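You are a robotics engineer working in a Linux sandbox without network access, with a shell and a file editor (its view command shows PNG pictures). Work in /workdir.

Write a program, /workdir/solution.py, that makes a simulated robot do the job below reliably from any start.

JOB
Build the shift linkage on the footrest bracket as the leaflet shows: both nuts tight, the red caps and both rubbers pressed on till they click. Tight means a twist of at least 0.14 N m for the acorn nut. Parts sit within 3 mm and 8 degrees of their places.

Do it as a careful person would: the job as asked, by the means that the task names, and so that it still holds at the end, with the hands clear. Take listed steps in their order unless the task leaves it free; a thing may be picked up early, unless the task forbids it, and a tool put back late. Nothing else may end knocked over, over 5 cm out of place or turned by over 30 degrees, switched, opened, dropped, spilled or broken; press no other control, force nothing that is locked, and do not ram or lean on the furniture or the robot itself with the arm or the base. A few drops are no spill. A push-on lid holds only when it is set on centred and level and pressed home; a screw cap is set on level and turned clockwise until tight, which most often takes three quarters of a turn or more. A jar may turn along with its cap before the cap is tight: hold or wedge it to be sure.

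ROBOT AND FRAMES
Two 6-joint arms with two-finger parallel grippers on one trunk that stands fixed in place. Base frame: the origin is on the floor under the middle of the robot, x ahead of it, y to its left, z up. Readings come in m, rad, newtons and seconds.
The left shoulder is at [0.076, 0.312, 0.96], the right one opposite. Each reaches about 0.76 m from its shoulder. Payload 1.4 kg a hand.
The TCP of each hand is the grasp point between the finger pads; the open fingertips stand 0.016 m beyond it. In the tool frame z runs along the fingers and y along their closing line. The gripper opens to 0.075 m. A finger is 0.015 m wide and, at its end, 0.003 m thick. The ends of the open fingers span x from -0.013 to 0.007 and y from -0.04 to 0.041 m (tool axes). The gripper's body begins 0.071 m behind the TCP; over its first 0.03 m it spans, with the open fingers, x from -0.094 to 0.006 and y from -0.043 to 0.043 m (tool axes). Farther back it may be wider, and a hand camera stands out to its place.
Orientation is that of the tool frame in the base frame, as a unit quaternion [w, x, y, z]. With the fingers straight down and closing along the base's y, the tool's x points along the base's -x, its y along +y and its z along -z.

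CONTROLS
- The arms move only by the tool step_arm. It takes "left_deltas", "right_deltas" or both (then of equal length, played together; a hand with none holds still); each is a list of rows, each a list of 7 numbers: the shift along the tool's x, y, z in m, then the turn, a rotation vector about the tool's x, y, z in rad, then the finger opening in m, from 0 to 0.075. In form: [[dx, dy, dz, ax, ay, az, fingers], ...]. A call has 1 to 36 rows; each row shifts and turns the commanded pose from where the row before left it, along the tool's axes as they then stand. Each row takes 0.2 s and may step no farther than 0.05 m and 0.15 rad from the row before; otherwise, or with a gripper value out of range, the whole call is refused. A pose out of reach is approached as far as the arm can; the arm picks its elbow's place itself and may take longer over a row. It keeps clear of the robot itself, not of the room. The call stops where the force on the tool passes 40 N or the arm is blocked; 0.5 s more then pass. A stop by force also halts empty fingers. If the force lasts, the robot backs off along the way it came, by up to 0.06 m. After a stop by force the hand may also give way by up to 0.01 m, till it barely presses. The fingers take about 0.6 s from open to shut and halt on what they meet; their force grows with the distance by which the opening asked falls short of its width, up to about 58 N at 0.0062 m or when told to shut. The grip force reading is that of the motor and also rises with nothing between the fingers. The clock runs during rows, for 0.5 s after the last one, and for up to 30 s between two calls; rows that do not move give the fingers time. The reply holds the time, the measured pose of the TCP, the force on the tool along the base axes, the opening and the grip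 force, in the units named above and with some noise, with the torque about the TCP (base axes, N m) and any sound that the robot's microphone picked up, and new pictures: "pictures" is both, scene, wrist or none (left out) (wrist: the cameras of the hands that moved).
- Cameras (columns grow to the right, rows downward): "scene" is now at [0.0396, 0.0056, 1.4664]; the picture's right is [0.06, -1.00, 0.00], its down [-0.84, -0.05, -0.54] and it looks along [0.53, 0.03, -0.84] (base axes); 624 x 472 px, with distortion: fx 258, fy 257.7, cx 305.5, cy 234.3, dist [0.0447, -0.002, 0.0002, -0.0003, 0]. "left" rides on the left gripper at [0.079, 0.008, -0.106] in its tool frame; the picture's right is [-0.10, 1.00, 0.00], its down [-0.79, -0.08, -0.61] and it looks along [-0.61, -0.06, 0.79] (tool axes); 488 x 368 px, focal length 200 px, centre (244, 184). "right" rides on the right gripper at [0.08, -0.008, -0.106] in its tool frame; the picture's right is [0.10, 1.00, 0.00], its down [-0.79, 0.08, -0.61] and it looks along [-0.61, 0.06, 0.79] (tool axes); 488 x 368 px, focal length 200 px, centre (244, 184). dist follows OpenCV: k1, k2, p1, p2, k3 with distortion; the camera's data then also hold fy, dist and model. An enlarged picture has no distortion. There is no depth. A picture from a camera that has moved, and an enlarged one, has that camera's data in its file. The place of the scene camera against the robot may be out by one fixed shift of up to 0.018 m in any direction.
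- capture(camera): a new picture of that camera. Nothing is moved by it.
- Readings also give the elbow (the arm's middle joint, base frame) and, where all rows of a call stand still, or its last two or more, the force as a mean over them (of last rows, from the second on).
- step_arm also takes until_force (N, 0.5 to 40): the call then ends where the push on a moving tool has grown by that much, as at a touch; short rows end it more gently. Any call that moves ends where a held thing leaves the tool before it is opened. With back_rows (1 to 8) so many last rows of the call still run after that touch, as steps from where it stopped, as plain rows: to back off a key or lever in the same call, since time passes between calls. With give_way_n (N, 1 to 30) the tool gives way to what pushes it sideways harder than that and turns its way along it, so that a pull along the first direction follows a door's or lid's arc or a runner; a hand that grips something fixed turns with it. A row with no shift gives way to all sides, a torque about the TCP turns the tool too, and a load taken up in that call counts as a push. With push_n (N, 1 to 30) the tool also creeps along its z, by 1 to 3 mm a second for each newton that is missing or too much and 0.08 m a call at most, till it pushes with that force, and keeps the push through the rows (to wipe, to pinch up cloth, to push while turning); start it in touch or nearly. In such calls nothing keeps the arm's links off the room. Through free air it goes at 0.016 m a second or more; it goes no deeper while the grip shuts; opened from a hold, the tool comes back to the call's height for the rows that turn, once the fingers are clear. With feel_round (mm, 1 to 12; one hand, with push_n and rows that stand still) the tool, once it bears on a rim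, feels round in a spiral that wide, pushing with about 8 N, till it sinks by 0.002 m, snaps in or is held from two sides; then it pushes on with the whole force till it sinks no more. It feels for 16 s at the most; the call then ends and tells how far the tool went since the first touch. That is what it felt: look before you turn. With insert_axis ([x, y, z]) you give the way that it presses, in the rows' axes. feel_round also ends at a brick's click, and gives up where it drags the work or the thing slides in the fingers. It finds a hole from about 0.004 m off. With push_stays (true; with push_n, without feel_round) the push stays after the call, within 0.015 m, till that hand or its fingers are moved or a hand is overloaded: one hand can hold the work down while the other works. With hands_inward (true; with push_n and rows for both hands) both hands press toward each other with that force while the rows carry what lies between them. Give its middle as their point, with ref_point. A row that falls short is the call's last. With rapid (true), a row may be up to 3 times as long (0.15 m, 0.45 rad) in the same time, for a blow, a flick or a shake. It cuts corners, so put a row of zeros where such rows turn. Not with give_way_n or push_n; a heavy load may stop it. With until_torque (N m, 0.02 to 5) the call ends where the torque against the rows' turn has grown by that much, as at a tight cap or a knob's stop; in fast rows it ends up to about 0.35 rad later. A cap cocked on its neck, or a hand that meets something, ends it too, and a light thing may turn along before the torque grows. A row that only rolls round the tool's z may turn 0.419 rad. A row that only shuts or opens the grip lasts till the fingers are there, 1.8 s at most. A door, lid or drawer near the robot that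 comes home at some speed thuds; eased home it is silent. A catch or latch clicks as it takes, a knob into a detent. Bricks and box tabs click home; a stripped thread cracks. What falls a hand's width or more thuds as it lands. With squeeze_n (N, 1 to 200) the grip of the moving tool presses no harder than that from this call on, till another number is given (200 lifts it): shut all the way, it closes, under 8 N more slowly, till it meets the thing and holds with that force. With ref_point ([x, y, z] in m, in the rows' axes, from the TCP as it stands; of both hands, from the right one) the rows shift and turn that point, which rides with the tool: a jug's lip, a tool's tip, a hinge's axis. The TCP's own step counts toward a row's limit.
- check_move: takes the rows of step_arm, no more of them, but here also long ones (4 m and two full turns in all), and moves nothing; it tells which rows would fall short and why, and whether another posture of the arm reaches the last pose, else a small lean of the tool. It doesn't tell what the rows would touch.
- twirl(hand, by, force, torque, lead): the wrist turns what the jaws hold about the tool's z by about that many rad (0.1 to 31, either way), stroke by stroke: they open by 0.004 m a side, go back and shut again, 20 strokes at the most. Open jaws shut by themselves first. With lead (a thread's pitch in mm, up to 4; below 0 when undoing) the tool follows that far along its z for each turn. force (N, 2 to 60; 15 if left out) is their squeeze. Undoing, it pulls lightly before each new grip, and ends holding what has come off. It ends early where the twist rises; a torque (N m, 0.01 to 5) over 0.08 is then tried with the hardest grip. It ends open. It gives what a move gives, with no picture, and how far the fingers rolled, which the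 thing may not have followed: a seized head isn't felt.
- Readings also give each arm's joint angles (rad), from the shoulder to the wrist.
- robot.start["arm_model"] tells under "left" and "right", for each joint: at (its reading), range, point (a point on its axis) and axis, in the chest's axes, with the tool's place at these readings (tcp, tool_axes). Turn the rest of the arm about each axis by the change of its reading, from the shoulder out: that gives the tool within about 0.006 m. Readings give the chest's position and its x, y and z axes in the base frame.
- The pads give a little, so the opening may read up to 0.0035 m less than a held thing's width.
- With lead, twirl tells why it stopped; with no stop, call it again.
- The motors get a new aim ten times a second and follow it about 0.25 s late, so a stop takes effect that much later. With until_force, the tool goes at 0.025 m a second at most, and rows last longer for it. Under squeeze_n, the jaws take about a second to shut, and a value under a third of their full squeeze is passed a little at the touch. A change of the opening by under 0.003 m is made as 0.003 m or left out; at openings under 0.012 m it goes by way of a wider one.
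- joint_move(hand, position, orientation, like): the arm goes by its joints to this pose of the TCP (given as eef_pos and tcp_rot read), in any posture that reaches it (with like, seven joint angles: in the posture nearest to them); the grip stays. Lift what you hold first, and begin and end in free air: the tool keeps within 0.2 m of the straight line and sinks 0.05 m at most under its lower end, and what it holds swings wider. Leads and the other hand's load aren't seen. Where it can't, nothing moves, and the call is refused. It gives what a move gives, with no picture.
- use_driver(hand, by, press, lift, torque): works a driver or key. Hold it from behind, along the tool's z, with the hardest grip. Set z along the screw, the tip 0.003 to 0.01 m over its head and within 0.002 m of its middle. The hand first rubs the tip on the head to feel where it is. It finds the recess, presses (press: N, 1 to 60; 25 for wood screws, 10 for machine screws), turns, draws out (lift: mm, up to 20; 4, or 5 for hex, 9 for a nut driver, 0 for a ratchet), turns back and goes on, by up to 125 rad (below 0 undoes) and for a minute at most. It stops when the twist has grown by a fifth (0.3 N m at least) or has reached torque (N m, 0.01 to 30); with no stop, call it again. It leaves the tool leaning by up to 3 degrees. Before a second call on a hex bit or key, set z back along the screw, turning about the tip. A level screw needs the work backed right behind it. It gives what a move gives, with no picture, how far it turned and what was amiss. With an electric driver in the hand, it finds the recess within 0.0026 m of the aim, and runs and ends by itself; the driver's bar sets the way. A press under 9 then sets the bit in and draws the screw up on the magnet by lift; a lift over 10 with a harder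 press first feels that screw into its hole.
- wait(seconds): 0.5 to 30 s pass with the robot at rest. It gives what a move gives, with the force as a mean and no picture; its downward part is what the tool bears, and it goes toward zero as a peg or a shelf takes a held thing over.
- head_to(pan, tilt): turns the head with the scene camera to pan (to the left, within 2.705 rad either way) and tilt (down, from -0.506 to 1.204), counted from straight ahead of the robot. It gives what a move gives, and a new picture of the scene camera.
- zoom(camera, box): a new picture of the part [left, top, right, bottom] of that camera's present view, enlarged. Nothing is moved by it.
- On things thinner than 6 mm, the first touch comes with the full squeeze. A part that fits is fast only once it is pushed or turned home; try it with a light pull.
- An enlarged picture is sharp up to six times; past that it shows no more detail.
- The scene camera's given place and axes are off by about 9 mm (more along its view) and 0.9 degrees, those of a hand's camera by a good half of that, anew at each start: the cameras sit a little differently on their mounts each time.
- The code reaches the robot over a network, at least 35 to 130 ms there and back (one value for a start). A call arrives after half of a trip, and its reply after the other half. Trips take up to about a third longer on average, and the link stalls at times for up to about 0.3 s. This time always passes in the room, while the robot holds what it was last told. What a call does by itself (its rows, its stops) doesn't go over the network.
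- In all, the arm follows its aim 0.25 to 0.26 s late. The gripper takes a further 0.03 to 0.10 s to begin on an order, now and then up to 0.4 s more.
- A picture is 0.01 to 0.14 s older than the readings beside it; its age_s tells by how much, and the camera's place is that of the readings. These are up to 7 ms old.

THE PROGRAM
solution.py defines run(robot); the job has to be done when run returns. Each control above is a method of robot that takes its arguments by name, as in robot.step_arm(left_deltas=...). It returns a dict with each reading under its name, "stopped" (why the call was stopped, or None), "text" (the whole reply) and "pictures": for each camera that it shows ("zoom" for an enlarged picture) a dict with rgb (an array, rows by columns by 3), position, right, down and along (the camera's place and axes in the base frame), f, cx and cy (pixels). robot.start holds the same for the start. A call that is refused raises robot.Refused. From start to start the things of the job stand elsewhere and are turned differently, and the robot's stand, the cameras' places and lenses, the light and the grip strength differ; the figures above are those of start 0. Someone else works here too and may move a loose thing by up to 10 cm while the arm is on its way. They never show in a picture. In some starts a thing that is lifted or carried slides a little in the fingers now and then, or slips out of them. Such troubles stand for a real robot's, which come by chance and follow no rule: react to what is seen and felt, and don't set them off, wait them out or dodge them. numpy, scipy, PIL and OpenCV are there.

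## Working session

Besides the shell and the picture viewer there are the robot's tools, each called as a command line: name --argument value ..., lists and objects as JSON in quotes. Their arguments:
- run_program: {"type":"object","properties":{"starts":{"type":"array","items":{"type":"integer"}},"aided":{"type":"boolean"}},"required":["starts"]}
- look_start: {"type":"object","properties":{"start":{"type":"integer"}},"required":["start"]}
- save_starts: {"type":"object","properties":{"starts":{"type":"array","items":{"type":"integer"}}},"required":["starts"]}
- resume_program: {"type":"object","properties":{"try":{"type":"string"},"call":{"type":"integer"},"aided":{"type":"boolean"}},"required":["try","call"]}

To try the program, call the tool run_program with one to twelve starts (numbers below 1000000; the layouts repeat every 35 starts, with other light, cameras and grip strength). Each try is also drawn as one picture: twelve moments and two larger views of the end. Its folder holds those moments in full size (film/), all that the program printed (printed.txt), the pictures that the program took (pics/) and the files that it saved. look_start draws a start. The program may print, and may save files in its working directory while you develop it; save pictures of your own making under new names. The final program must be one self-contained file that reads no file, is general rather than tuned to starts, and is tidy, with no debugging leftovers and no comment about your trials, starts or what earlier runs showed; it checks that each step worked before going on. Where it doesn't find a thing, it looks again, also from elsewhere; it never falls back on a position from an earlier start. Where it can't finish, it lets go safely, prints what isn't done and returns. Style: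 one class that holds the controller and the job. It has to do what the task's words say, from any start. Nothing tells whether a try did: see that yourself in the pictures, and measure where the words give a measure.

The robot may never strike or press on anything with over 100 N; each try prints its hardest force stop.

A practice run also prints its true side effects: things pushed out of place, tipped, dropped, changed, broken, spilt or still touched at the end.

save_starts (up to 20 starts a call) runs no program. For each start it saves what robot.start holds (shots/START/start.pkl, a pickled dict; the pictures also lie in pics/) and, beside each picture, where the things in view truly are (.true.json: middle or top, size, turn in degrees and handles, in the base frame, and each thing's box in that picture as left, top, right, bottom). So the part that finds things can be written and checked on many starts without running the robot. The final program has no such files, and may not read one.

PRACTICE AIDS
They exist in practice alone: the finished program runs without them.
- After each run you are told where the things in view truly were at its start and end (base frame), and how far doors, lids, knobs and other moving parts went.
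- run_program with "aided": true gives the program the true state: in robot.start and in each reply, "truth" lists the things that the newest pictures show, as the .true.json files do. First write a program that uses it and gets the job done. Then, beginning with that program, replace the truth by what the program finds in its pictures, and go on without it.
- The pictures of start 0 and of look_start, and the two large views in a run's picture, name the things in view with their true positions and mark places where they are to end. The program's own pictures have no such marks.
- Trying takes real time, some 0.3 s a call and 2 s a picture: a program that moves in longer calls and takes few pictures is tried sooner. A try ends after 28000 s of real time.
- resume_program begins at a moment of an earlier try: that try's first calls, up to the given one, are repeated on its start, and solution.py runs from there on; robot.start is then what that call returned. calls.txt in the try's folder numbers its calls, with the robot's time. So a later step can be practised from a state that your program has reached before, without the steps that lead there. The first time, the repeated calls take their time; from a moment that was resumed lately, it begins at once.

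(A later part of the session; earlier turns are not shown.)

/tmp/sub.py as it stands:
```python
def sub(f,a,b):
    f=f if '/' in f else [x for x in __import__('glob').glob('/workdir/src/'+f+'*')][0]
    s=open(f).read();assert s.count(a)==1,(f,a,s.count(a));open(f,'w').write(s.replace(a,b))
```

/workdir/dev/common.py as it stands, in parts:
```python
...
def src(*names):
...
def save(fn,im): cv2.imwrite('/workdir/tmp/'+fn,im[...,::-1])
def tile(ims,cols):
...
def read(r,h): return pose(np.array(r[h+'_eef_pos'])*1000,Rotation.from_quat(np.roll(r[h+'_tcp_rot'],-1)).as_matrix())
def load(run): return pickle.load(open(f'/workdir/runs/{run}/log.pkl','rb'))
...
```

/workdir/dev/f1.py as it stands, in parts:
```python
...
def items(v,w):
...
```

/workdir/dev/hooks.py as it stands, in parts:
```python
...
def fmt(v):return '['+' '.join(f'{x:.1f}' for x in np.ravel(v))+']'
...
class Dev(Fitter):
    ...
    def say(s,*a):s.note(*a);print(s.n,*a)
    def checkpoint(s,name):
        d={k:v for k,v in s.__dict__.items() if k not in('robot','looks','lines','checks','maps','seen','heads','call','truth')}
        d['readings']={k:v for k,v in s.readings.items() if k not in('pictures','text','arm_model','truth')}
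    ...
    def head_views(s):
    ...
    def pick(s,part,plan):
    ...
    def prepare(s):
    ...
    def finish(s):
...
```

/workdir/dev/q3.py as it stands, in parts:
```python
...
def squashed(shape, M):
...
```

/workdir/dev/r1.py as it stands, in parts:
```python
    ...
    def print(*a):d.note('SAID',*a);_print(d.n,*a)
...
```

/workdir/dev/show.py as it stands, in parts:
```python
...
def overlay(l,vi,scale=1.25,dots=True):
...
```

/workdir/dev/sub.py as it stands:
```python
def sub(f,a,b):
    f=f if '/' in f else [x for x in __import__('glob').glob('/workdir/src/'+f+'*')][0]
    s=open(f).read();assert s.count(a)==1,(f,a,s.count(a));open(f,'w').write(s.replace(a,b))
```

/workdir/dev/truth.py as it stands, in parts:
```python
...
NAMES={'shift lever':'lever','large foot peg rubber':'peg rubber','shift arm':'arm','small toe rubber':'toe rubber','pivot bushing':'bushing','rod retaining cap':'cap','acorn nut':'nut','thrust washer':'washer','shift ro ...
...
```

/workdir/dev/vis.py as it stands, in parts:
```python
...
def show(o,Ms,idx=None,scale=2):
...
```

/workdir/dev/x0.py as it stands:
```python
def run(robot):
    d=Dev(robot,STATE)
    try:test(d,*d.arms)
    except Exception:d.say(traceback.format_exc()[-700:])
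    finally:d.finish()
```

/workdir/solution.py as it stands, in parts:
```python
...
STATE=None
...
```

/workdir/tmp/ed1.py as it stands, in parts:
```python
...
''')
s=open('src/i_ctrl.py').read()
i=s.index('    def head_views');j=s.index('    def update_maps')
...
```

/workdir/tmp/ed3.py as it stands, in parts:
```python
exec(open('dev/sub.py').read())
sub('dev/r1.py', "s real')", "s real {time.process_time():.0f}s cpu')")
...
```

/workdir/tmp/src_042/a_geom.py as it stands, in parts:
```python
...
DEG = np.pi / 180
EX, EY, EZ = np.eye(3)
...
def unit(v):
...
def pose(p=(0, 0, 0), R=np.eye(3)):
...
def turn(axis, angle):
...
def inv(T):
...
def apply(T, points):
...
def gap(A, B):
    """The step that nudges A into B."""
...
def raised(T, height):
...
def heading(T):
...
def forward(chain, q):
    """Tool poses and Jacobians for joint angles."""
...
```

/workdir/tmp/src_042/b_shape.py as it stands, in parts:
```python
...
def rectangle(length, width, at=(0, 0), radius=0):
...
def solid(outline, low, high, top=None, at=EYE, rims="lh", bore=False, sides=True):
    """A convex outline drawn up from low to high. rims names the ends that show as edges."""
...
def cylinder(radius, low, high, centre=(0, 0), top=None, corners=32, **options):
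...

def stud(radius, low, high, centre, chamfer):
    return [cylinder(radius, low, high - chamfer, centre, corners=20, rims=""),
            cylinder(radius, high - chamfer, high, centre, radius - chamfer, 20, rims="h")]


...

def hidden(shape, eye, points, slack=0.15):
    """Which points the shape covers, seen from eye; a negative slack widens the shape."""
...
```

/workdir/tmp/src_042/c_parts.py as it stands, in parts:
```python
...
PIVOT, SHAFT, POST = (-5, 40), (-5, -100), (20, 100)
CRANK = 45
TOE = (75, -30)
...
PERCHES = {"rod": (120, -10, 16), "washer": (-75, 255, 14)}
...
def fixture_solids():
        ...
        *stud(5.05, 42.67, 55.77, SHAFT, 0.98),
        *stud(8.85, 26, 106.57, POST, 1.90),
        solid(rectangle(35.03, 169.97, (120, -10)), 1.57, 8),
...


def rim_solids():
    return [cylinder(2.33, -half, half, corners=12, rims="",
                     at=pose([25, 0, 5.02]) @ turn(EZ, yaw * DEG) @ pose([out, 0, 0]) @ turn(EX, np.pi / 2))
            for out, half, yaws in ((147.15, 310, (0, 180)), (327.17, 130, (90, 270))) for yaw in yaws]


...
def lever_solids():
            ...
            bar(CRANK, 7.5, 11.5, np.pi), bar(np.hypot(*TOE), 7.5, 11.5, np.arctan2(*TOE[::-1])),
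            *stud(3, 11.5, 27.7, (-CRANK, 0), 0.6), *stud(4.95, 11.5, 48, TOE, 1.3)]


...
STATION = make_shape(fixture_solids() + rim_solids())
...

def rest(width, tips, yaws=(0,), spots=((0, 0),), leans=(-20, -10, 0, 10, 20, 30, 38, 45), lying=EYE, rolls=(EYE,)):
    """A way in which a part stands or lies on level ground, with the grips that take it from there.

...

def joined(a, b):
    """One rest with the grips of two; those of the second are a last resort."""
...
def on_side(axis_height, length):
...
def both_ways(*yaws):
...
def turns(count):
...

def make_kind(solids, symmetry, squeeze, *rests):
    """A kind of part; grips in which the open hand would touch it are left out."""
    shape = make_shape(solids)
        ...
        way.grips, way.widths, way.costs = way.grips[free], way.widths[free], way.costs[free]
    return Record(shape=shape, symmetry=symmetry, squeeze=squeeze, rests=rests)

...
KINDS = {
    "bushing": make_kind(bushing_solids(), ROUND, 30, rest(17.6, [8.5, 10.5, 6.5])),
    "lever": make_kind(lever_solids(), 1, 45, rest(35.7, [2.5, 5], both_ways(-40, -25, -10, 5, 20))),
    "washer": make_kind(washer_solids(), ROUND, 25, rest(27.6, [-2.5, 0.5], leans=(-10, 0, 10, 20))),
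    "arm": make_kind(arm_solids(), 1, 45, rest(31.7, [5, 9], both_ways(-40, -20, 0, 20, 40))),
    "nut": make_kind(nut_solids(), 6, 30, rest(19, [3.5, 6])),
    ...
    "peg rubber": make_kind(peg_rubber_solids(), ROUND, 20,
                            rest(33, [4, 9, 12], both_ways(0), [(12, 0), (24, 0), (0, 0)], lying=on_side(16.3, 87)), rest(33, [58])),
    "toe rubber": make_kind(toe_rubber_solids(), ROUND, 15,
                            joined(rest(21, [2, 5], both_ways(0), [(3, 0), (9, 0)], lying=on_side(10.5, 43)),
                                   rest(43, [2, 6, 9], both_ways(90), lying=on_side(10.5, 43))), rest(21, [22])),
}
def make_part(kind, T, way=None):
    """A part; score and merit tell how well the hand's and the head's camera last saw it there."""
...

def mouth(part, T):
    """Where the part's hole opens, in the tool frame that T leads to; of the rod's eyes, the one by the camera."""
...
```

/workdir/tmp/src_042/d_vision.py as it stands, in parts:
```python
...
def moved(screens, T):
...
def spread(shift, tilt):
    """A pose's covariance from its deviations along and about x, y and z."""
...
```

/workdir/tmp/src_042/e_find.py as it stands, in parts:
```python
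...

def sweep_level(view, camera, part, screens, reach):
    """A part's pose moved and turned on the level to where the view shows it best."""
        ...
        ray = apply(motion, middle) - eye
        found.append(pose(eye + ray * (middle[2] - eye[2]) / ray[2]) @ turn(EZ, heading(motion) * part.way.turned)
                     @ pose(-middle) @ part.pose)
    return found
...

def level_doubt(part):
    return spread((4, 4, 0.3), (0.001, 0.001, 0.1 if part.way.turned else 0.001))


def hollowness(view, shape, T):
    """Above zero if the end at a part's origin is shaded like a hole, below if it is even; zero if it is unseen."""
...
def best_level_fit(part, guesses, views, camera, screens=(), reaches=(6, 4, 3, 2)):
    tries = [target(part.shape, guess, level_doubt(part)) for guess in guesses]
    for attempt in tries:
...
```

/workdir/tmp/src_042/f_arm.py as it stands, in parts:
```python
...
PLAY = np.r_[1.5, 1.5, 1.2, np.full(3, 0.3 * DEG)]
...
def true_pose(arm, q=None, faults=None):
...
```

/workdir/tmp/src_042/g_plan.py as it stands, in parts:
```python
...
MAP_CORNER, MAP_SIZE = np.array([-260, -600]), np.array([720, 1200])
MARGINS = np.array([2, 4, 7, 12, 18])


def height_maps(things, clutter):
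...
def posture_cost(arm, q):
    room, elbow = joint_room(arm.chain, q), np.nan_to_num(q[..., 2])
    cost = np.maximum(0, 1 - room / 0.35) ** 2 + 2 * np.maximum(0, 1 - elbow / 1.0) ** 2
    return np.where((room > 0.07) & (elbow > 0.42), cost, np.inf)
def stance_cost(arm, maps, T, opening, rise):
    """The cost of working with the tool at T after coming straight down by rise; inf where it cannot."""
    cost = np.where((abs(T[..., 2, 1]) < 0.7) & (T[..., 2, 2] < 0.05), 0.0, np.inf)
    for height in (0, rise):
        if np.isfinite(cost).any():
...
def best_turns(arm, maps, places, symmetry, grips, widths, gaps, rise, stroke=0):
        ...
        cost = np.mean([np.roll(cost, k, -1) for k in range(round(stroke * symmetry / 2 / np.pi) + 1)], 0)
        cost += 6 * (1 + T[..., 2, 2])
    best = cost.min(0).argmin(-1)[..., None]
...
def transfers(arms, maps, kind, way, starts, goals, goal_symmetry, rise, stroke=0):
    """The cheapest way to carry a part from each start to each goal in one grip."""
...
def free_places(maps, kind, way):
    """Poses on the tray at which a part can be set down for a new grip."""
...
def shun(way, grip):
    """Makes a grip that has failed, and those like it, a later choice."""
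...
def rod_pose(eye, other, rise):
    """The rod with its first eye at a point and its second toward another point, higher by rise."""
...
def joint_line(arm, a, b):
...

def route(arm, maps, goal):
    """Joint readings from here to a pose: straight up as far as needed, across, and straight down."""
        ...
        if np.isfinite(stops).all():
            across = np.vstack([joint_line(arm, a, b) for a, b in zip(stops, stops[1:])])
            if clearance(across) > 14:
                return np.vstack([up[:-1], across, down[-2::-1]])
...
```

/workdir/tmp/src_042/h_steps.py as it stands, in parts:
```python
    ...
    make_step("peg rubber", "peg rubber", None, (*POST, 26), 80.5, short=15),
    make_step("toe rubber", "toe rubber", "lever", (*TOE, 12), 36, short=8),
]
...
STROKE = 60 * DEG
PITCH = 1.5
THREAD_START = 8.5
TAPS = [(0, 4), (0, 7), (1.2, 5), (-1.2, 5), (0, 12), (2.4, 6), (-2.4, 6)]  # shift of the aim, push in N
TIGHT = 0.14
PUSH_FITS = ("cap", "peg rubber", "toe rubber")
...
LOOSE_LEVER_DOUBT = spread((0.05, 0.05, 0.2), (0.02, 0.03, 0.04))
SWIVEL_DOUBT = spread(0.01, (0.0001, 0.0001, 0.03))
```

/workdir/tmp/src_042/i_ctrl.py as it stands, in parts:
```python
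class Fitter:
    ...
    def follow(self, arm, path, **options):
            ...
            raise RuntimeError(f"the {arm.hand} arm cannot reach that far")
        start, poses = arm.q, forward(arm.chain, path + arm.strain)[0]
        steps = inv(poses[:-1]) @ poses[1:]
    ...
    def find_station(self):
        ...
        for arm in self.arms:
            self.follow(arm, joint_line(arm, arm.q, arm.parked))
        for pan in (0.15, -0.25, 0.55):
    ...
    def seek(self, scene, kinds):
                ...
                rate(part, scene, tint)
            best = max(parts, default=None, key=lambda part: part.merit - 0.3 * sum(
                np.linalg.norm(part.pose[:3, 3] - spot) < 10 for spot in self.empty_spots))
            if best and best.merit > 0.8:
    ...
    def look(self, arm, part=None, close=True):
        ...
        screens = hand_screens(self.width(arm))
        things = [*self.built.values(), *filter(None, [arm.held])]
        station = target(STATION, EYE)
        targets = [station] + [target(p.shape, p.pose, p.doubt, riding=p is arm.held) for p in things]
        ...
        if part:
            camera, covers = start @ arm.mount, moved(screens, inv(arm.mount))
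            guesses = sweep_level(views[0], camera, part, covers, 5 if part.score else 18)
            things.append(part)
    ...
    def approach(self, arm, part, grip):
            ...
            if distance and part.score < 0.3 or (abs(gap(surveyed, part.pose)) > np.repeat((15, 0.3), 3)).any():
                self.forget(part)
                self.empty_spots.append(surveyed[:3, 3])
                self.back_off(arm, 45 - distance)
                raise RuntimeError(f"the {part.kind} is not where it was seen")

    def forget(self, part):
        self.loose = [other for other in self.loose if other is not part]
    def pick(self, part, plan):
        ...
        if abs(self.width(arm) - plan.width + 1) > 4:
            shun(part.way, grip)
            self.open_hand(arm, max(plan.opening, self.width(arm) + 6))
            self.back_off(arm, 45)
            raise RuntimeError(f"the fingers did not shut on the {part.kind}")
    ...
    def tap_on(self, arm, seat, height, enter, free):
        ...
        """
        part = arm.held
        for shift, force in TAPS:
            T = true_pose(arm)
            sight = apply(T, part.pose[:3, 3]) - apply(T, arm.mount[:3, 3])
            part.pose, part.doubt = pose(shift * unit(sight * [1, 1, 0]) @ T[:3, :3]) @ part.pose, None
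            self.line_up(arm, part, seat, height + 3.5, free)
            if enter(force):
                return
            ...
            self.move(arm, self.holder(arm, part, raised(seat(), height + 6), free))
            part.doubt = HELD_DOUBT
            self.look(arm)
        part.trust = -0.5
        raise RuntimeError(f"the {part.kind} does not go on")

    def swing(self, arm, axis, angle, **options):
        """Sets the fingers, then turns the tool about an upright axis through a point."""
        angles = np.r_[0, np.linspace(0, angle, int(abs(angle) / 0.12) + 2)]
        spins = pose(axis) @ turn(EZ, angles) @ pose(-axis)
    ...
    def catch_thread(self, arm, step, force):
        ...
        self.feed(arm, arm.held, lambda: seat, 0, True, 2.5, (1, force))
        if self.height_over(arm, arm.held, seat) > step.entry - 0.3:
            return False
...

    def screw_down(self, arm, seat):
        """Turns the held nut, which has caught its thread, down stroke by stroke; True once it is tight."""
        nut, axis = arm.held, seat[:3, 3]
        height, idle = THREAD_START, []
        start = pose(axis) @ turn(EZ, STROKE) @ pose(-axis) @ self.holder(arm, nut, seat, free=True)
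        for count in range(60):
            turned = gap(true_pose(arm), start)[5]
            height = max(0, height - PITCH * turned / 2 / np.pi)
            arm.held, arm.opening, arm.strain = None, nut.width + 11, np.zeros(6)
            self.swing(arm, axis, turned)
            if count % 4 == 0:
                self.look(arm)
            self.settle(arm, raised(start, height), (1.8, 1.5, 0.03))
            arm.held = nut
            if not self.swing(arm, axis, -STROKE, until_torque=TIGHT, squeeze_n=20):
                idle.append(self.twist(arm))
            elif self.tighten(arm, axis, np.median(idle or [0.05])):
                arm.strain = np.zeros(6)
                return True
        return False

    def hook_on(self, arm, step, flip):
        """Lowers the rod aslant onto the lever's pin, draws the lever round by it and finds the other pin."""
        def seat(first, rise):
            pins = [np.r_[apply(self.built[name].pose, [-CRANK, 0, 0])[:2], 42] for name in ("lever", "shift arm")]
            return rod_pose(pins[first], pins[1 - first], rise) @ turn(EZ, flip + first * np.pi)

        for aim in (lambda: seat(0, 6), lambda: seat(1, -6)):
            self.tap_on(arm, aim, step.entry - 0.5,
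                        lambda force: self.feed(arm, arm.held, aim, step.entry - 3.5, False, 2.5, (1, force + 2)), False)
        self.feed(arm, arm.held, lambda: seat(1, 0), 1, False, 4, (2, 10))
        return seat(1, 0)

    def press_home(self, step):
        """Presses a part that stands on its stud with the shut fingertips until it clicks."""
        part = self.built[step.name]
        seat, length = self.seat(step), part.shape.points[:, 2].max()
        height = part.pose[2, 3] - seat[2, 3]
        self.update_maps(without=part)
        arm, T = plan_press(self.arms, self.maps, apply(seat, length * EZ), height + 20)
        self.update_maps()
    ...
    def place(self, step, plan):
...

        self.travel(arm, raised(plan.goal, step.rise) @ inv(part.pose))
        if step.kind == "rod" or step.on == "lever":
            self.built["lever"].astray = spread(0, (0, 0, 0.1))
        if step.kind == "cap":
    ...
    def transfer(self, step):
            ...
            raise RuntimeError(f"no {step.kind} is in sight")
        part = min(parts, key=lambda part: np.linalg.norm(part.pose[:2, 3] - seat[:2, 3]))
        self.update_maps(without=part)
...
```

```bash
cd /workdir; cat > tmp/e1.py <<'E'
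exec(open('dev/sub.py').read())
# shapes
sub('b_','''def stud(radius, low, high, centre, chamfer):
    return [cylinder(radius, low, high - chamfer, centre, corners=20, rims=""),
            cylinder(radius, high - chamfer, high, centre, radius - chamfer, 20, rims="h")]
''','''def stud(radius, low, high, centre, chamfer, top=None):
    return [cylinder(radius, low, high - chamfer, centre, corners=20, rims=""),
            cylinder(radius, high - chamfer, high, centre, top or radius - chamfer, 20, rims="h")]
''')
sub('b_','''def hidden(shape''','''def squashed(shape, direction, factor):
    stretch = np.eye(3) + (factor - 1) * np.outer(direction, direction)
    back = np.linalg.inv(stretch)
    solids = [Record(**{**vars(s), "faces": s.faces @ back}) for s in shape.solids]
    return Record(**{**vars(shape), "solids": solids, "points": shape.points @ stretch,
                     "normals": [normals @ back for normals in shape.normals]})


def hidden(shape''')
sub('c_','*stud(8.85, 26, 106.57, POST, 1.90)','*stud(8.85, 26, 106.57, POST, 4, top=6.25)')
sub('c_','''    return [cylinder(2.33, -half, half, corners=12, rims="",
                     at=pose([25, 0, 5.02]) @ turn(EZ, yaw * DEG) @ pose([out, 0, 0]) @ turn(EX, np.pi / 2))
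            for out, half, yaws in ((147.15, 310, (0, 180)), (327.17, 130, (90, 270))) for yaw in yaws]
''','''    solids = []
    for out, half, yaw in ((147.15, 310, 0), (147.15, 310, 180), (327.17, 130, 90), (327.17, 130, 270)):
        side = pose([25, 0, 5.02]) @ turn(EZ, yaw * DEG) @ pose([out, 0, 0])
        solids += [cylinder(2.33, -half, half, corners=12, rims="", at=side @ turn(EX, np.pi / 2)),
                   solid(rectangle(1.6, 2 * half), -9, 0, at=side, rims="", sides=False)]
    return solids
''')
sub('c_','''def make_kind(solids, symmetry, squeeze, *rests):
    """A kind of part; grips in which the open hand would touch it are left out."""''','''def make_kind(solids, symmetry, squeeze, *rests, soft=0):
    """A kind of part; soft is the diameter of one that gives in a grip.

    Grips in which the open hand would touch it are left out.
    """''')
sub('c_','squeeze=squeeze, rests=rests)','squeeze=squeeze, rests=rests, soft=soft)')
sub('c_','''def rest(width, tips, yaws=(0,), spots=((0, 0),), leans=(-20, -10, 0, 10, 20, 30, 38, 45), lying''','''LEANS = (-20, -10, 0, 10, 20, 30, 38, 45)


def rest(width, tips, yaws=(0,), spots=((0, 0),), leans=LEANS, lying''')
sub('c_','''                            rest(33, [4, 9, 12], both_ways(0), [(12, 0), (24, 0), (0, 0)], lying=on_side(16.3, 87)), rest(33, [58])),''',
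'''                            rest(33, [4, 9, 12], both_ways(0), [(12, 0), (24, 0), (0, 0)], (-30, *LEANS), on_side(16.3, 87)),
                            rest(33, [58]), soft=33.9),''')
sub('c_','''                            joined(rest(21, [2, 5], both_ways(0), [(3, 0), (9, 0)], lying=on_side(10.5, 43)),
                                   rest(43, [2, 6, 9], both_ways(90), lying=on_side(10.5, 43))), rest(21, [22])),''',
'''                            joined(rest(21, [2, 5], both_ways(0), [(3, 0), (9, 0)], (-30, *LEANS), on_side(10.5, 43)),
                                   rest(43, [2, 6, 9], both_ways(90), lying=on_side(10.5, 43))),
                            rest(21, [22]), soft=22),''')
sub('c_','''def mouth(part, T):''','''def shape_in_grip(part, width):
    kind = KINDS[part.kind]
    return squashed(kind.shape, part.pose[1, :3], width / kind.soft) if width < kind.soft else kind.shape


def mouth(part, T):''')
# vision
sub('e_','''def sweep_level(view''','''def level_doubt(part, camera):
    """The doubt about a part that rests on the level; a grazing view leaves its height freer."""
    slope = max(unit(camera[:3, 3] - part.pose[:3, 3])[2], 0.2)
    return spread((4, 4, 0.3 / slope), (0.001, 0.001, 0.1 if part.way.turned else 0.001))


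def sweep_level(view''')
sub('e_','''        found.append(pose(eye + ray * (middle[2] - eye[2]) / ray[2]) @ turn(EZ, heading(motion) * part.way.turned)
                     @ pose(-middle) @ part.pose)''','''        weighted = ray / np.diag(level_doubt(part, camera))[:3]
        spot = eye + ray * (weighted @ (middle - eye)) / (weighted @ ray)
        found.append(pose(spot) @ turn(EZ, heading(motion) * part.way.turned) @ pose(-middle) @ part.pose)''')
sub('e_','''def level_doubt(part):
    return spread((4, 4, 0.3), (0.001, 0.001, 0.1 if part.way.turned else 0.001))


''','')
sub('e_','guess, level_doubt(part))','guess, level_doubt(part, camera))')
sub('i_','''            camera, covers = start @ arm.mount, moved(screens, inv(arm.mount))
''','''            camera = start @ arm.mount
            covers = moved(screens, inv(arm.mount)) + [(STATION, inv(camera), 0.15)]
''')
sub('i_','''        things = [*self.built.values(), *filter(None, [arm.held])]
''','''        things = list(self.built.values())
        if arm.held:
            arm.held.shape = shape_in_grip(arm.held, self.width(arm))
            things.append(arm.held)
''')
# planning
sub('g_','+ 2 * np.maximum(0, 1 - elbow / 1.0) ** 2','+ 6 * np.maximum(0, 1 - elbow / 1.15) ** 2')
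sub('g_','''    """The cost of working with the tool at T after coming straight down by rise; inf where it cannot."""
    cost = np.where((abs(T[..., 2, 1]) < 0.7) & (T[..., 2, 2] < 0.05), 0.0, np.inf)''','''    """The cost of working with the tool at T after coming straight down by rise; inf where it cannot."""
    skyward = np.maximum(0, T[..., 2, :3] @ GAZE - 0.13)
    cost = np.where((abs(T[..., 2, 1]) < 0.7) & (T[..., 2, 2] < 0.05), 18 * skyward ** 2, np.inf)''')
sub('g_','MARGINS = np.array([2, 4, 7, 12, 18])\n','MARGINS = np.array([2, 4, 7, 12, 18])\nGAZE = np.array([-0.61, 0, 0.79])\n')
sub('g_','''def route(arm, maps, goal):''','''def refined(arm, path):
    """The path with stops put in wherever a step would be too long for a row."""
    return np.vstack([path[:1], *(joint_line(arm, a, b)[1:] for a, b in zip(path, path[1:]))])


def route(arm, maps, goal):''')
sub('g_','''            across = np.vstack([joint_line(arm, a, b) for a, b in zip(stops, stops[1:])])
''','''            across = refined(arm, stops)
''')
sub('i_','''        start, poses = arm.q, forward(arm.chain, path + arm.strain)[0]''','''        start, poses = arm.q, forward(arm.chain, refined(arm, path + arm.strain))[0]''')
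sub('i_','self.follow(arm, joint_line(arm, arm.q, arm.parked))','self.follow(arm, np.array([arm.q, arm.parked]))')
sub('i_','int(abs(angle) / 0.12) + 2','int(abs(angle) / 0.105) + 2')
# picking
sub('i_','''                self.forget(part)
                self.empty_spots.append(surveyed[:3, 3])
''','''                self.forget(part)
                if self.misses(surveyed):
                    shun(part.way, grip)
                self.empty_spots.append(surveyed[:3, 3])
''')
sub('i_','''    def forget(self, part):''','''    def misses(self, T):
        """How often a hand has come for a part at this pose in vain."""
        return sum(np.linalg.norm(T[:3, 3] - spot) < 10 for spot in self.empty_spots)

    def forget(self, part):''')
sub('i_','''            best = max(parts, default=None, key=lambda part: part.merit - 0.3 * sum(
                np.linalg.norm(part.pose[:3, 3] - spot) < 10 for spot in self.empty_spots))''','''            best = max(parts, default=None, key=lambda part: part.merit - 0.3 * self.misses(part.pose))''')
sub('i_','''            shun(part.way, grip)
            self.open_hand(''','''            shun(part.way, grip)
            self.forget(part)
            self.open_hand(''')
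sub('i_','''        part = min(parts, key=lambda part: np.linalg.norm(part.pose[:2, 3] - seat[:2, 3]))''','''        part = min(parts, key=lambda part: (self.misses(part.pose), np.linalg.norm(part.pose[:2, 3] - seat[:2, 3])))''')
# placing
sub('i_','''            part.doubt = HELD_DOUBT
            self.look(arm)
''','''            part.doubt = HELD_DOUBT
            arm.doubt[24:, 24:] += np.diag(PLAY ** 2)
            self.look(arm)
''')
sub('i_','self.travel(arm, raised(plan.goal, step.rise) @ inv(part.pose))','self.travel(arm, raised(plan.place, step.rise))')
sub('i_','''        part = arm.held
        for height in sorted({step.entry, step.snug}, reverse=True):
            more = 8 * (height < step.entry)
            self.tap_on(arm, seat, height,
                        lambda force: self.feed(arm, part, seat, height - 3, free, 2.5, (1 + more / 4, force + more)), free)
        self.feed(arm, part, seat, step.short + 1, free, 7, (3, 12 if step.kind in PUSH_FITS else 32))
''','''        def enter(force):
            forces = (1, force) if height == step.entry else (3, force + 8)
            return self.feed(arm, part, seat, height - depth, free, 2.5, forces)

        part, depth = arm.held, 8 if KINDS[step.kind].soft else 3
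        for height in sorted({step.entry, step.snug}, reverse=True):
            self.tap_on(arm, seat, height, enter, free)
        self.feed(arm, part, seat, step.short + 1, free, 7, (3, 12 if step.kind in PUSH_FITS else 32))
        if step.kind not in PUSH_FITS and self.height_over(arm, part, seat()) > step.short + 5:
            raise RuntimeError(f"the {part.kind} sticks on its way down")
''')
sub('i_','if self.height_over(arm, arm.held, seat) > step.entry - 0.3:','if self.height_over(arm, arm.held, seat) > step.entry + 2.5:')
E
python3 tmp/e1.py && python3 - <<'E'
exec(open('/workdir/dev/show.py').read().split("if __name__")[0])
L=pickle.load(open('/workdir/runs/042_start5/looks.pkl','rb'));ims=[]
for n in (1428,1465):
    l=min(L,key=lambda l:abs(l['n']-n));ims+=[overlay(l,-1,2.5,d)[200:800,300:900] for d in (False,True)]
save('a.png',tile(ims,2))
E
```

```text
(no output)
```

View /workdir/tmp/a.png

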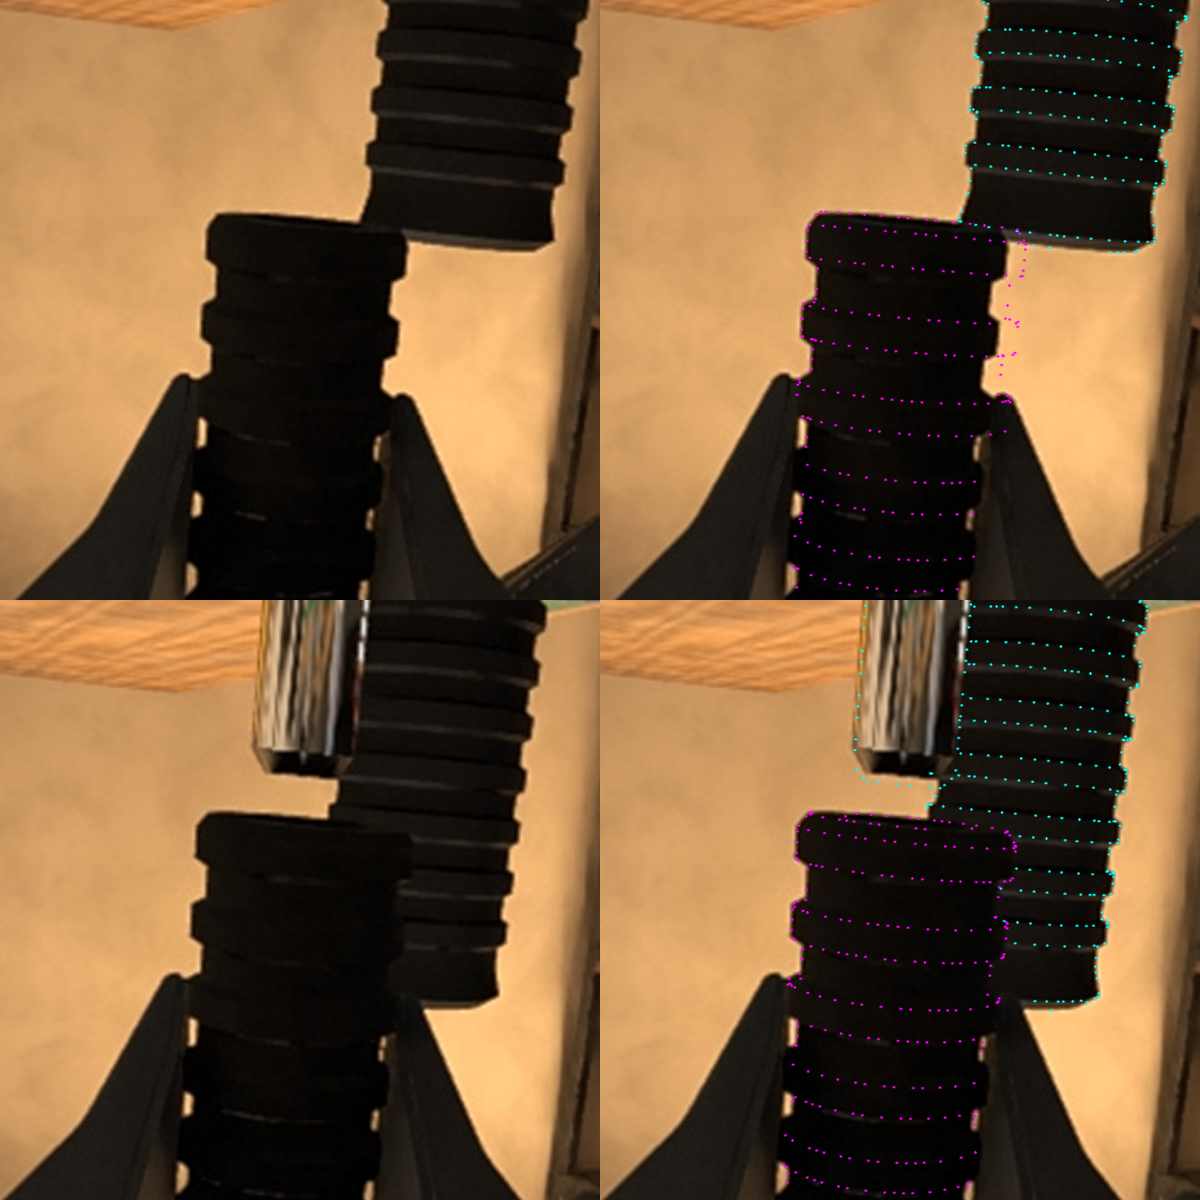

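```bash
cd /workdir; cat > tmp/e2.py <<'E'
exec(open('dev/sub.py').read())
sub('c_','*stud(4.95, 11.5, 48, TOE, 1.3)','*stud(4.95, 11.5, 47.6, TOE, 2.5, top=3.4)')
s=open('src/i_ctrl.py').read();a=s.index('    def screw_down');b=s.index('    def press_home')
s=s[:a]+'''    def screw_down(self, arm, seat):
        """Turns the held nut, which has caught its thread, down stroke by stroke; True once it is tight.

        The fingertips stay just over the seat, and the nut sinks between the pads.
        """
        nut, axis, T = arm.held, seat[:3, 3], true_pose(arm)
        start = pose(axis + 4.5 * EZ) @ turn(EZ, STROKE) @ pose(R=T[:3, :3]) @ pose([7 * T[2, 0] - 0.5, 0, -16])
        arm.held, idle, on_flats, tight = None, [], True, False
        for count in range(60):
            arm.opening, arm.strain = nut.width + 11, np.zeros(6)
            self.swing(arm, axis, gap(true_pose(arm), start)[5])
            if count % 4 == 0 or not on_flats:
                self.look(arm)
            self.settle(arm, start, (1.8, 1.8, 0.03))
            arm.opening = 0
            stop = self.swing(arm, axis, -STROKE, until_torque=TIGHT, squeeze_n=20)
            on_flats = self.width(arm) > nut.width - 1.7
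            if on_flats and not stop:
                idle.append(self.twist(arm))
            elif on_flats and self.tighten(arm, axis, np.median(idle or [0.05])):
                tight = True
                break
        arm.held, arm.strain = nut, np.zeros(6)
        return tight

    def hook_on(self, arm, step, flip):
        """Lowers the rod aslant onto the lever's pin, draws the lever round by it and finds the other pin."""
        def pins():
            return [np.r_[apply(self.built[name].pose, [-CRANK, 0, 0])[:2], 42] for name in ("lever", "shift arm")]

        def seat(first, rise):
            return rod_pose(pins()[first], pins()[1 - first], rise) @ turn(EZ, flip + first * np.pi)

        rod = arm.held
        for aim, depth in ((lambda: seat(0, 11), 7), (lambda: seat(1, -11), 3.5)):
            self.tap_on(arm, aim, step.entry - 0.5,
                        lambda force: self.feed(arm, rod, aim, step.entry - depth, False, 2.5, (1, force + 2)), False)
        self.feed(arm, rod, lambda: seat(1, 0), 1, False, 4, (2, 10))
        rod.doubt, self.built["lever"].astray = HELD_DOUBT, LEVER_ASTRAY
        self.look(arm)
        eyes = apply(true_pose(arm) @ rod.pose @ turn(EZ, flip), [[0, 70, 0], [0, -70, 0]])
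        if np.linalg.norm((eyes - pins()) * [1, 1, 0.6], axis=1).max() > 4.5:
            raise RuntimeError("an eye of the rod has missed its pin")
        return seat(1, 0)

'''+s[b:]
open('src/i_ctrl.py','w').write(s)
sub('i_','self.built["lever"].astray = spread(0, (0, 0, 0.1))','self.built["lever"].astray = LEVER_ASTRAY')
sub('h_','PITCH = 1.5\nTHREAD_START = 8.5\n','')
sub('h_','SWIVEL_DOUBT = spread(0.01, (0.0001, 0.0001, 0.03))\n','SWIVEL_DOUBT = spread(0.01, (0.0001, 0.0001, 0.03))\nLEVER_ASTRAY = spread(0, (0, 0, 0.1))\n')
sub('h_','(*TOE, 12), 36, short=8','(*TOE, 12), 35.6, short=8')
E
python3 tmp/e2.py; cat dev/n2.py; (OMP_NUM_THREADS=1 python3 dev/n2.py 0 > tmp/n0.txt 2>&1 &) ; OMP_NUM_THREADS=1 timeout 560 python3 dev/n2.py 1 > tmp/n1.txt 2>&1; sleep 5; cat tmp/n0.txt tmp/n1.txt | cut -c1-220
```

```text
exec(open('/workdir/dev/common.py').read());src('c_parts','e_find','f_arm','g_plan','h_steps')
class Dev:pass
exec(open('/workdir/dev/truth.py').read())
for n in range(int(sys.argv[1]),20,2):
    st=pickle.load(open(f'/workdir/shots/{n}/start.pkl','rb'));th=json.load(open(glob.glob(f'/workdir/shots/{n}/pics/*scene.true.json')[0]))['things']
    S=station_of({'truth':th});arms=[make_arm(h,make_chain(st['arm_model'][h],np.array(st['chest position']))) for h in HANDS]
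    for a in arms:a.base=pose(-S)
    parts=truth_parts(th,S);t0=time.time()
    clutter=np.full(MAP_SIZE[::-1],MAT_LEVEL,np.int16);clutter[:]=np.clip((np.arange(720)-260-230)*1.75,-4,270)
    built={};out=[]
    for step in STEPS:
      seat=(built[step.on].pose if step.on else EYE)@step.seat;o=step.kind[:3]+':'
      for _ in range(3):
        mine=[p for p in parts if p.kind==step.kind]
        if not mine:o+='??';break
        part=min(mine,key=lambda p:np.linalg.norm(p.pose[:2,3]-seat[:2,3]))
        maps=height_maps([(STATION,EYE)]+[(p.shape,p.pose) for p in parts+list(built.values()) if p is not part],clutter)
        try:pl=plan_step(arms,maps,part,step,seat);pl.part=part
        except RuntimeError:o+='--';break
        a=pl.arm;lean=np.arctan2(-pl.place[2,0],-pl.place[2,2])/DEG;o+=f'{a.hand[0]}{pl.cost:.1f}/{lean:.0f}'
        try:
            a.q=a.parked;a.held=None;a.opening=pl.opening;route(a,maps,raised(pl.pick,45));o+='.'
            a.q=joints_for(a,raised(pl.pick,20));a.held=make_part(step.kind,inv(pl.place)@pl.goal);a.opening=pl.width
            route(a,height_maps([(STATION,EYE)]+[(p.shape,p.pose) for p in parts+list(built.values()) if p is not pl.part],clutter),raised(pl.place,step.rise if pl.way is None else 30));o+='.'
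            a.q=joints_for(a,pl.place);a.held=None;route(a,maps,true_pose(a,a.parked))
        except RuntimeError:o+='NOWAY'
        if pl.way is None:parts=[x for x in parts if x is not pl.part];break
        pl.part.pose,pl.part.way=pl.goal,pl.way
      built[step.name]=make_part(step.kind,seat);out.append(o.replace('..',''))
    print(n,S[:2],' '.join(out),round(time.time()-t0,1),flush=True)
0 [515.  80.] bus:l0.3/20 lev:l0.4/30 was:l0.0/0 arm:r0.9/30 nut:l0.2/10 nut:r0.6/20 rod:l1.7/10 cap:l0.7/45 cap:r0.1/-10 peg:r1.8/0r0.5/60 toe:r0.0/10r0.8/60 19.3
2 [465. 130.] bus:l0.2/0 lev:l0.4/30 was:l0.0/0 arm:r0.1/20 nut:l0.2/-10 nut:r0.5/20 rod:l0.4/-10 cap:l0.6/38 cap:r0.6/30 peg:r1.2/60 toe:r2.9/70 1.6
4 [515.  80.] bus:l0.3/20 lev:l0.4/30 was:l0.0/0 arm:r0.0/10r0.2/20 nut:l0.5/10 nut:r0.6/20 rod:l1.7/10 cap:r0.8/38 cap:?? peg:r0.4/30r0.5/60 toe:r0.6/-10r0.8/60 20.4
6 [515.  30.] bus:l0.3/-20 lev:l0.4/30 was:l0.1/-10 arm:r0.1/20 nut:l0.7/20 nut:r1.6/20 rod:l2.4/10 cap:l1.0/45 cap:r0.0/0 peg:r1.9/60 toe:r0.8/45r0.8/60 14.4
8 [515.  80.] bus:l0.3/20 lev:l0.4/38 was:l0.0/0 arm:r0.0/0r0.2/20 nut:r2.2/38 nut:?? rod:l1.7/10 cap:l0.4/30 cap:r0.1/-10 peg:r0.1/10r0.5/60 toe:r0.1/20r0.9/60 18.8
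10 [465.  80.] bus:l0.2/0 lev:l0.4/30 was:l0.0/0 arm:r0.1/20 nut:l0.0/0 nut:r0.3/10 rod:l0.8/0 cap:r0.3/30 cap:l0.3/30 peg:r0.5/0l0.3/-60 toe:r0.0/10r0.4/60 21.6
12 [465. 130.] bus:l0.3/0 lev:l0.0/10l0.4/30 was:l0.0/0 arm:r0.6/20 nut:l0.0/0 nut:r0.5/20 rod:l0.4/-10 cap:l0.6/38 cap:r0.0/0 peg:r0.5/10l0.2/-70 toe:r1.3/45r0.8/60 22.6
14 [465.  80.] bus:l0.2/0 lev:l1.2/38 was:l0.0/0 arm:r0.1/20 nut:l0.1/0 nut:r0.3/10 rod:l0.8/0 cap:l0.5/30 cap:r0.0/0 peg:r0.3/20l0.3/-60 toe:r0.6/45 9.2
1 [415.  80.] bus:l0.2/0 lev:l0.2/-10 was:l0.0/0 arm:r0.6/-10 nut:l0.1/-10 nut:r0.0/0 rod:l0.4/-10 cap:l0.0/0 cap:r0.0/0 peg:r0.5/0l0.2/-70 toe:r1.5/10r0.3/60 24.4
3 [465.  80.] bus:l0.2/0 lev:l0.4/30 was:l0.0/0 arm:r1.2/38 nut:l0.0/0 nut:r0.9/20 rod:l0.8/0 cap:l0.5/30 cap:r0.0/0 peg:r0.0/0l0.3/-60 toe:r0.0/10r0.4/60 22.3
5 [415. 130.] bus:l0.2/0 lev:l0.1/-10 was:l0.0/0 arm:l0.2/0 nut:l0.0/0 nut:r0.5/20 rod:l0.1/-10 cap:l0.1/20 cap:r0.0/0 peg:r0.1/20l0.1/-70 toe:l1.4/-45 9.3
7 [415.  80.] bus:l0.2/0 lev:l0.2/-10 was:l0.0/0 arm:r0.0/0 nut:l0.0/0 nut:r0.0/0 rod:l0.4/-10 cap:l0.0/0 cap:r0.0/0 peg:r0.1/10l0.3/-70 toe:r0.6/60 7.6
9 [515.  30.] bus:l0.3/-20 lev:l0.4/30 was:l0.1/-10 arm:r0.1/20 nut:l1.5/20 nut:r1.8/38 rod:l2.4/10 cap:l0.9/45 cap:r0.2/0 peg:r2.7/80 toe:r1.5/45r1.0/60 13.2
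11 [465. 180.] bus:l0.2/0 lev:l0.2/20l0.3/-10 was:l0.0/0 arm:r0.3/30 nut:l0.2/0 nut:r1.2/30 rod:l0.2/-10 cap:l0.3/30 cap:r0.4/30 peg:r2.4/70 toe:l0.5/38r1.2/60 14.9
13 [415.  80.] bus:l0.2/0 lev:l0.2/-10 was:l0.0/0 arm:r0.1/0 nut:l0.0/0 nut:r0.0/0 rod:l0.4/-10 cap:r0.1/20 cap:?? peg:r0.7/45 toe:r0.5/-10r0.3/60 17.4
15 [465. -20.] bus:l0.3/-10 lev:l0.1/10l0.4/30 was:l0.0/0 arm:r0.5/0 nut:l0.3/10 nut:r1.8/20 rod:l2.2/20 cap:l0.4/30 cap:r0.4/30 peg:r2.7/70 toe:r1.9/-45 2.1
17 [515.  30.] bus:l0.3/-20 lev:l0.1/20l0.4/30 was:l0.1/-10 arm:r0.6/45 nut:l1.1/10 nut:r0.7/20 rod:l2.4/10 cap:r0.3/30 cap:?? peg:r1.7/70 toe:r1.9/45r1.0/60 14.8
19 [465. -20.] bus:l0.3/-10 lev:l0.0/10l0.4/30 was:l0.0/0 arm:r0.0/0 nut:l0.4/10 nut:r0.5/20 rod:l2.2/20 cap:l0.5/38 cap:r0.2/10 peg:r0.5/10r0.4/60 toe:r1.4/60 8.9
```

```bash
cd /workdir; tail -2 tmp/n0.txt | cut -c1-200; cat > tmp/t5.py <<'E'
exec(open('/workdir/dev/common.py').read());src('c_parts')
from scipy.spatial import ConvexHull
for k,K in KINDS.items():
    sh=K.shape;w=[ConvexHull(s.corners).volume for s in sh.solids];m=np.average([s.middle for s in sh.solids],0,w)
    E=ConvexHull(np.vstack([s.corners for s in sh.solids])).equations;N,h=E[:,:3],-(E@np.r_[m,1])
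    out=((m+h[:,None]*N)@N.T+E[:,3]).max(1);o=[]
    for i in np.argsort(h):
        if out[i]<0.01 and all((abs(np.arccos(np.clip(N[i,2],-1,1))-np.arccos(np.clip(n[2],-1,1)))>.25 if K.symmetry>2 else N[i]@n<.9) for n,_ in o):o.append((N[i],h[i]))
    print(k,m.round(1),[(n.round(2).tolist(),round(float(x),1)) for n,x in o])
E
OMP_NUM_THREADS=1 python3 tmp/t5.py; cat dev/truth.py; cat dev/fp.py
```

```text
16 [465. 180.] bus:l0.2/0 lev:l0.4/-10 was:l0.0/0 arm:l0.0/0 nut:l0.0/0 nut:l1.1/30 rod:l0.2/-10 cap:l0.4/38 cap:?? peg:l0.3/-60 toe:r0.3/30r1.3/60 16.9
18 [465.  80.] bus:l0.2/0 lev:l0.4/30 was:l0.0/0 arm:r0.1/20 nut:l0.0/0 nut:r0.3/10 rod:l0.8/0 cap:l0.2/20 cap:r0.1/-10 peg:r0.4/30l0.3/-70 toe:r1.0/-10r0.4/60 21.9
bushing [-0.  -0.   6.4] [([0.0, 0.0, -1.0], 6.4), ([-0.0, 0.0, 1.0], 9.4), ([0.27, 0.88, 0.39], 11.9)]
lever [ 21.8 -12.2   7.8] [([-0.0, -0.0, -1.0], 7.8), ([-0.24, -0.97, 0.0], 11.8), ([0.49, 0.87, 0.0], 17.9), ([0.04, 0.66, 0.75], 22.2), ([-0.98, 0.2, 0.0], 75.2)]
washer [ 0.  -0.   1.5] [([-0.0, 0.0, 1.0], 1.4), ([0.0, 0.0, -1.0], 1.5), ([-0.88, -0.47, -0.0], 13.8)]
arm [-17.1   0.    8.9] [([0.0, 0.0, -1.0], 8.9), ([-0.18, -0.98, -0.0], 12.8), ([-0.18, 0.98, -0.0], 12.8), ([0.23, -0.02, 0.97], 17.0)]
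nut [-0.   0.   7.9] [([-0.0, -0.0, -1.0], 7.9), ([-0.87, 0.5, -0.0], 9.5), ([-0.31, 0.76, 0.58], 10.5), ([-0.48, -0.06, 0.87], 10.8), ([0.03, 0.23, 0.97], 10.9)]
rod [-0.  0.  4.] [([0.0, 0.0, -1.0], 4.0), ([-0.0, -0.0, 1.0], 4.0), ([-1.0, -0.0, -0.0], 8.9), ([1.0, 0.0, 0.0], 8.9)]
cap [-0.   0.   6.3] [([0.0, 0.0, -1.0], 6.3), ([0.1, -1.0, -0.0], 7.5), ([-0.33, 0.03, 0.94], 7.5), ([0.0, -0.0, 1.0], 7.7)]
peg rubber [-0.  -0.  41.7] [([0.92, -0.38, 0.0], 16.8), ([-0.0, 0.0, -1.0], 41.7), ([0.0, -0.0, 1.0], 45.6)]
toe rubber [-0.   0.  20.4] [([-0.99, -0.13, -0.0], 10.9), ([0.0, 0.0, -1.0], 20.4), ([-0.0, -0.0, 1.0], 22.7)]
import json
NAMES={'shift lever':'lever','large foot peg rubber':'peg rubber','shift arm':'arm','small toe rubber':'toe rubber','pivot bushing':'bushing','rod retaining cap':'cap','acorn nut':'nut','thrust washer':'washer','shift rod':'rod'}
def truth_parts(things,S):
    out=[]
    for t in things:
        if t['name'] not in NAMES:continue
        kind=NAMES[t['name']];K=KINDS[kind];mid=(K.shape.points.max(0)+K.shape.points.min(0))/2
        if 'rubber' in kind and t['tilt']>45: way=K.rests[0];R=turn(EZ,(t['yaw']-90)*DEG)@way.pose
        else: way=K.rests[-1] if 'rubber' in kind else K.rests[0];R=turn(EZ,(t['yaw']+90)*DEG)@way.pose
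        R[:3,3]=np.array(t['centre'])*1000-S-R[:3,:3]@mid
        if kind=='rod':R[2,3]=16
        elif kind=='washer':R[2,3]=14
        else:R[2,3]=way.pose[2,3]+ground_level(*(np.array(t['centre'])*1000-S)[:2])
        out.append(make_part(kind,R,way))
    return out
def from_truth(s,plan,views):
    out=[]
    for p in truth_parts(list(s.things.values()),s.S):
        if abs(p.pose[0,3])>75 or abs(p.pose[1,3])>140:out.append(p)
    return out
def grab(d,step):
    for k in range(3):
        d.survey();seat=d.seat(step)
        part=min([p for p in d.loose if p.kind==step.kind],key=lambda p:np.linalg.norm(p.pose[:2,3]-seat[:2,3]))
        d.update_maps(without=part);plan=plan_step(d.arms,d.maps,part,step,seat)
        try:d.pick(part,plan)
        except RuntimeError as e:d.say(e);continue
        if plan.way is None:return plan,plan.arm,seat
        d.set_down(plan)
def tr(d,*names):return [(t['name'][-6:],fmt(np.array(t['centre'])*1000-d.S),t['tilt'],t['yaw']+90) for t in d.truth if any(n in t['name'] for n in names) and abs(t['centre'][0]*1000-d.S[0])<85 and abs(t['centre'][1]*1000-d.S[1])<130]
# fp.py k [runs]: survey on stored head views
exec(open('/workdir/dev/show.py').read().split("if __name__")[0]);src('e_find','f_arm','g_plan','h_steps','i_ctrl')
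exec(open('/workdir/dev/truth.py').read().split('def from_truth')[0])
if len(sys.argv)>2:
    HH=[]
    for d in sorted(sum([glob.glob(f'/workdir/runs/{r}*/heads.pkl') for r in sys.argv[2:]],[])):
        h=pickle.load(open(d,'rb'));HH+=[dict(x,name=d.split('/')[-2]+f":{x['n']}") for i,x in enumerate(h) if i==1 or len(x['built'])>=9]
else:HH=pickle.load(open('/workdir/tmp/H.pkl','rb'))
for H in HH[int(sys.argv[1])::2]:
    t0=time.time();F=Fitter.__new__(Fitter);F.head=H['head'];F.empty_spots=[];F.built={n:make_part(k,T) for n,(k,T) in H['built'].items()}
    F.loose=[];F.arms=[];F.head_views=lambda:[unpack(v) for v in H['views']];F.survey();T=truth_parts(H['things'],H['S']);o=[]
    for p in F.loose:
        m=p.shape.points.mean(0);t=min([t for t in T if t.kind==p.kind],key=lambda t:np.linalg.norm(apply(t.pose,m)-apply(p.pose,m)))
        e=np.linalg.norm(apply(t.pose,m)-apply(p.pose,m));a=np.arccos(np.clip(t.pose[:3,2]@p.pose[:3,2],-1,1)) if KINDS[p.kind].symmetry==ROUND else wrap(heading(t.pose)-heading(p.pose),2*np.pi/KINDS[p.kind].symmetry)
        bad=e>2.5 or abs(a)>6*DEG
        if bad or p.way.lying or p.merit<1:o.append(f'{p.kind[:3]} {p.merit:.2f}'+(f' t{p.trust:.2f}' if p.way.lying else '')+(f'({e:.0f}mm {a/DEG:.0f})' if bad else ''))
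    print(H['name'][4:],len(F.loose)+len(F.built),f'{time.time()-t0:.0f}s',' '.join(o),flush=True)
```

```bash
cd /workdir; python3 - <<'E'
exec(open('dev/sub.py').read())
sub('g_','cost += 6 * (1 + T[..., 2, 2])','cost += np.where(T[..., 2, 2] < -0.85, 7 * (1 + T[..., 2, 2]), np.inf)')
E
cat > dev/drop.py <<'E'
def run(robot):
    d=Dev(robot,STATE);t0=time.time()
    try:
        d.prepare();d.checkpoint('ready');rng=np.random.default_rng(int(d.S[1])+1000);todo=list(d.loose);d.survey=lambda:None
        for part in todo:
            if 'rubber' in part.kind:continue
            K=KINDS[part.kind]
            try:
                d.clear_hands();d.update_maps(without=part);plan=None
                if part.kind in PERCHES:
                    goal=pose([rng.uniform(7,12),rng.uniform(-5,5),25])@part.pose@turn(EZ,.12)
                    plan=transfers(d.arms,d.maps,K,part.way,part.pose[None],goal[None],1,20).get((0,0))
                else:
                    spots=free_places(d.maps,KINDS['arm'],KINDS['arm'].rests[0])[:,:3,3];spots=np.unique(spots.round(),axis=0)
                    spots=spots[(abs(spots[:,1])>150)&(spots[:,1]*part.pose[1,3]>0)];spots=spots[np.argsort(np.linalg.norm(spots-part.pose[:3,3],axis=1))[:3]]
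                    for tilt,h in ((rng.choice([80,115]),45),(80,45),(70,40),(60,30)):
                        R=turn(EX,tilt*DEG)@(turns(1) if K.symmetry>2 else turn(EZ,np.array([0,25,-25,155,180,205])*DEG));R=raised(R,h-apply(R,K.shape.points)[...,2].min(-1))
                        goals=(pose(spots)[:,None,None]@turns(12)[:,None]@R).reshape(-1,4,4)
                        P=transfers(d.arms,d.maps,K,part.way,part.pose[None],goals,K.symmetry,20)
                        if P:plan=min(P.values(),key=lambda p:p.cost);break
                if plan is None:d.say('no plan',part.kind);continue
                plan.way=None;d.pick(part,plan);d.travel(plan.arm,plan.place);d.open_hand(plan.arm,70);d.back_off(plan.arm,40)
                d.loose.append(make_part(part.kind,plan.goal,part.way));d.say('dropped',part.kind,fmt(plan.goal[:3,3]),round(np.arccos(plan.goal[2,2])/DEG))
            except RuntimeError as e:d.say(part.kind,e)
        d.clear_hands();del d.survey;d.loose=[];d.head_views();d.checkpoint('dropped')
        d.say(*[f"{NAMES[t['name']][:3]}{fmt(np.array(t['centre'])*1000-d.S)}t{t['tilt']:.0f}" for t in d.things.values() if t['name'] in NAMES])
    except Exception:print(traceback.format_exc()[-600:])
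    finally:d.finish();print(f'{time.time()-t0:.0f}s real {time.process_time():.0f}s cpu')
E
sed -i "s/if k not in('robot','looks','lines','checks','maps','seen','heads','call','truth')/if k not in('robot','looks','lines','checks','maps','seen','heads','call','truth','survey')/" dev/hooks.py; python3 dev/build.py drop; rm -rf runs/*/pics; df -h . | tail -1
```

```text
/dev/vda        252G  3.7G   78G   5% /
```

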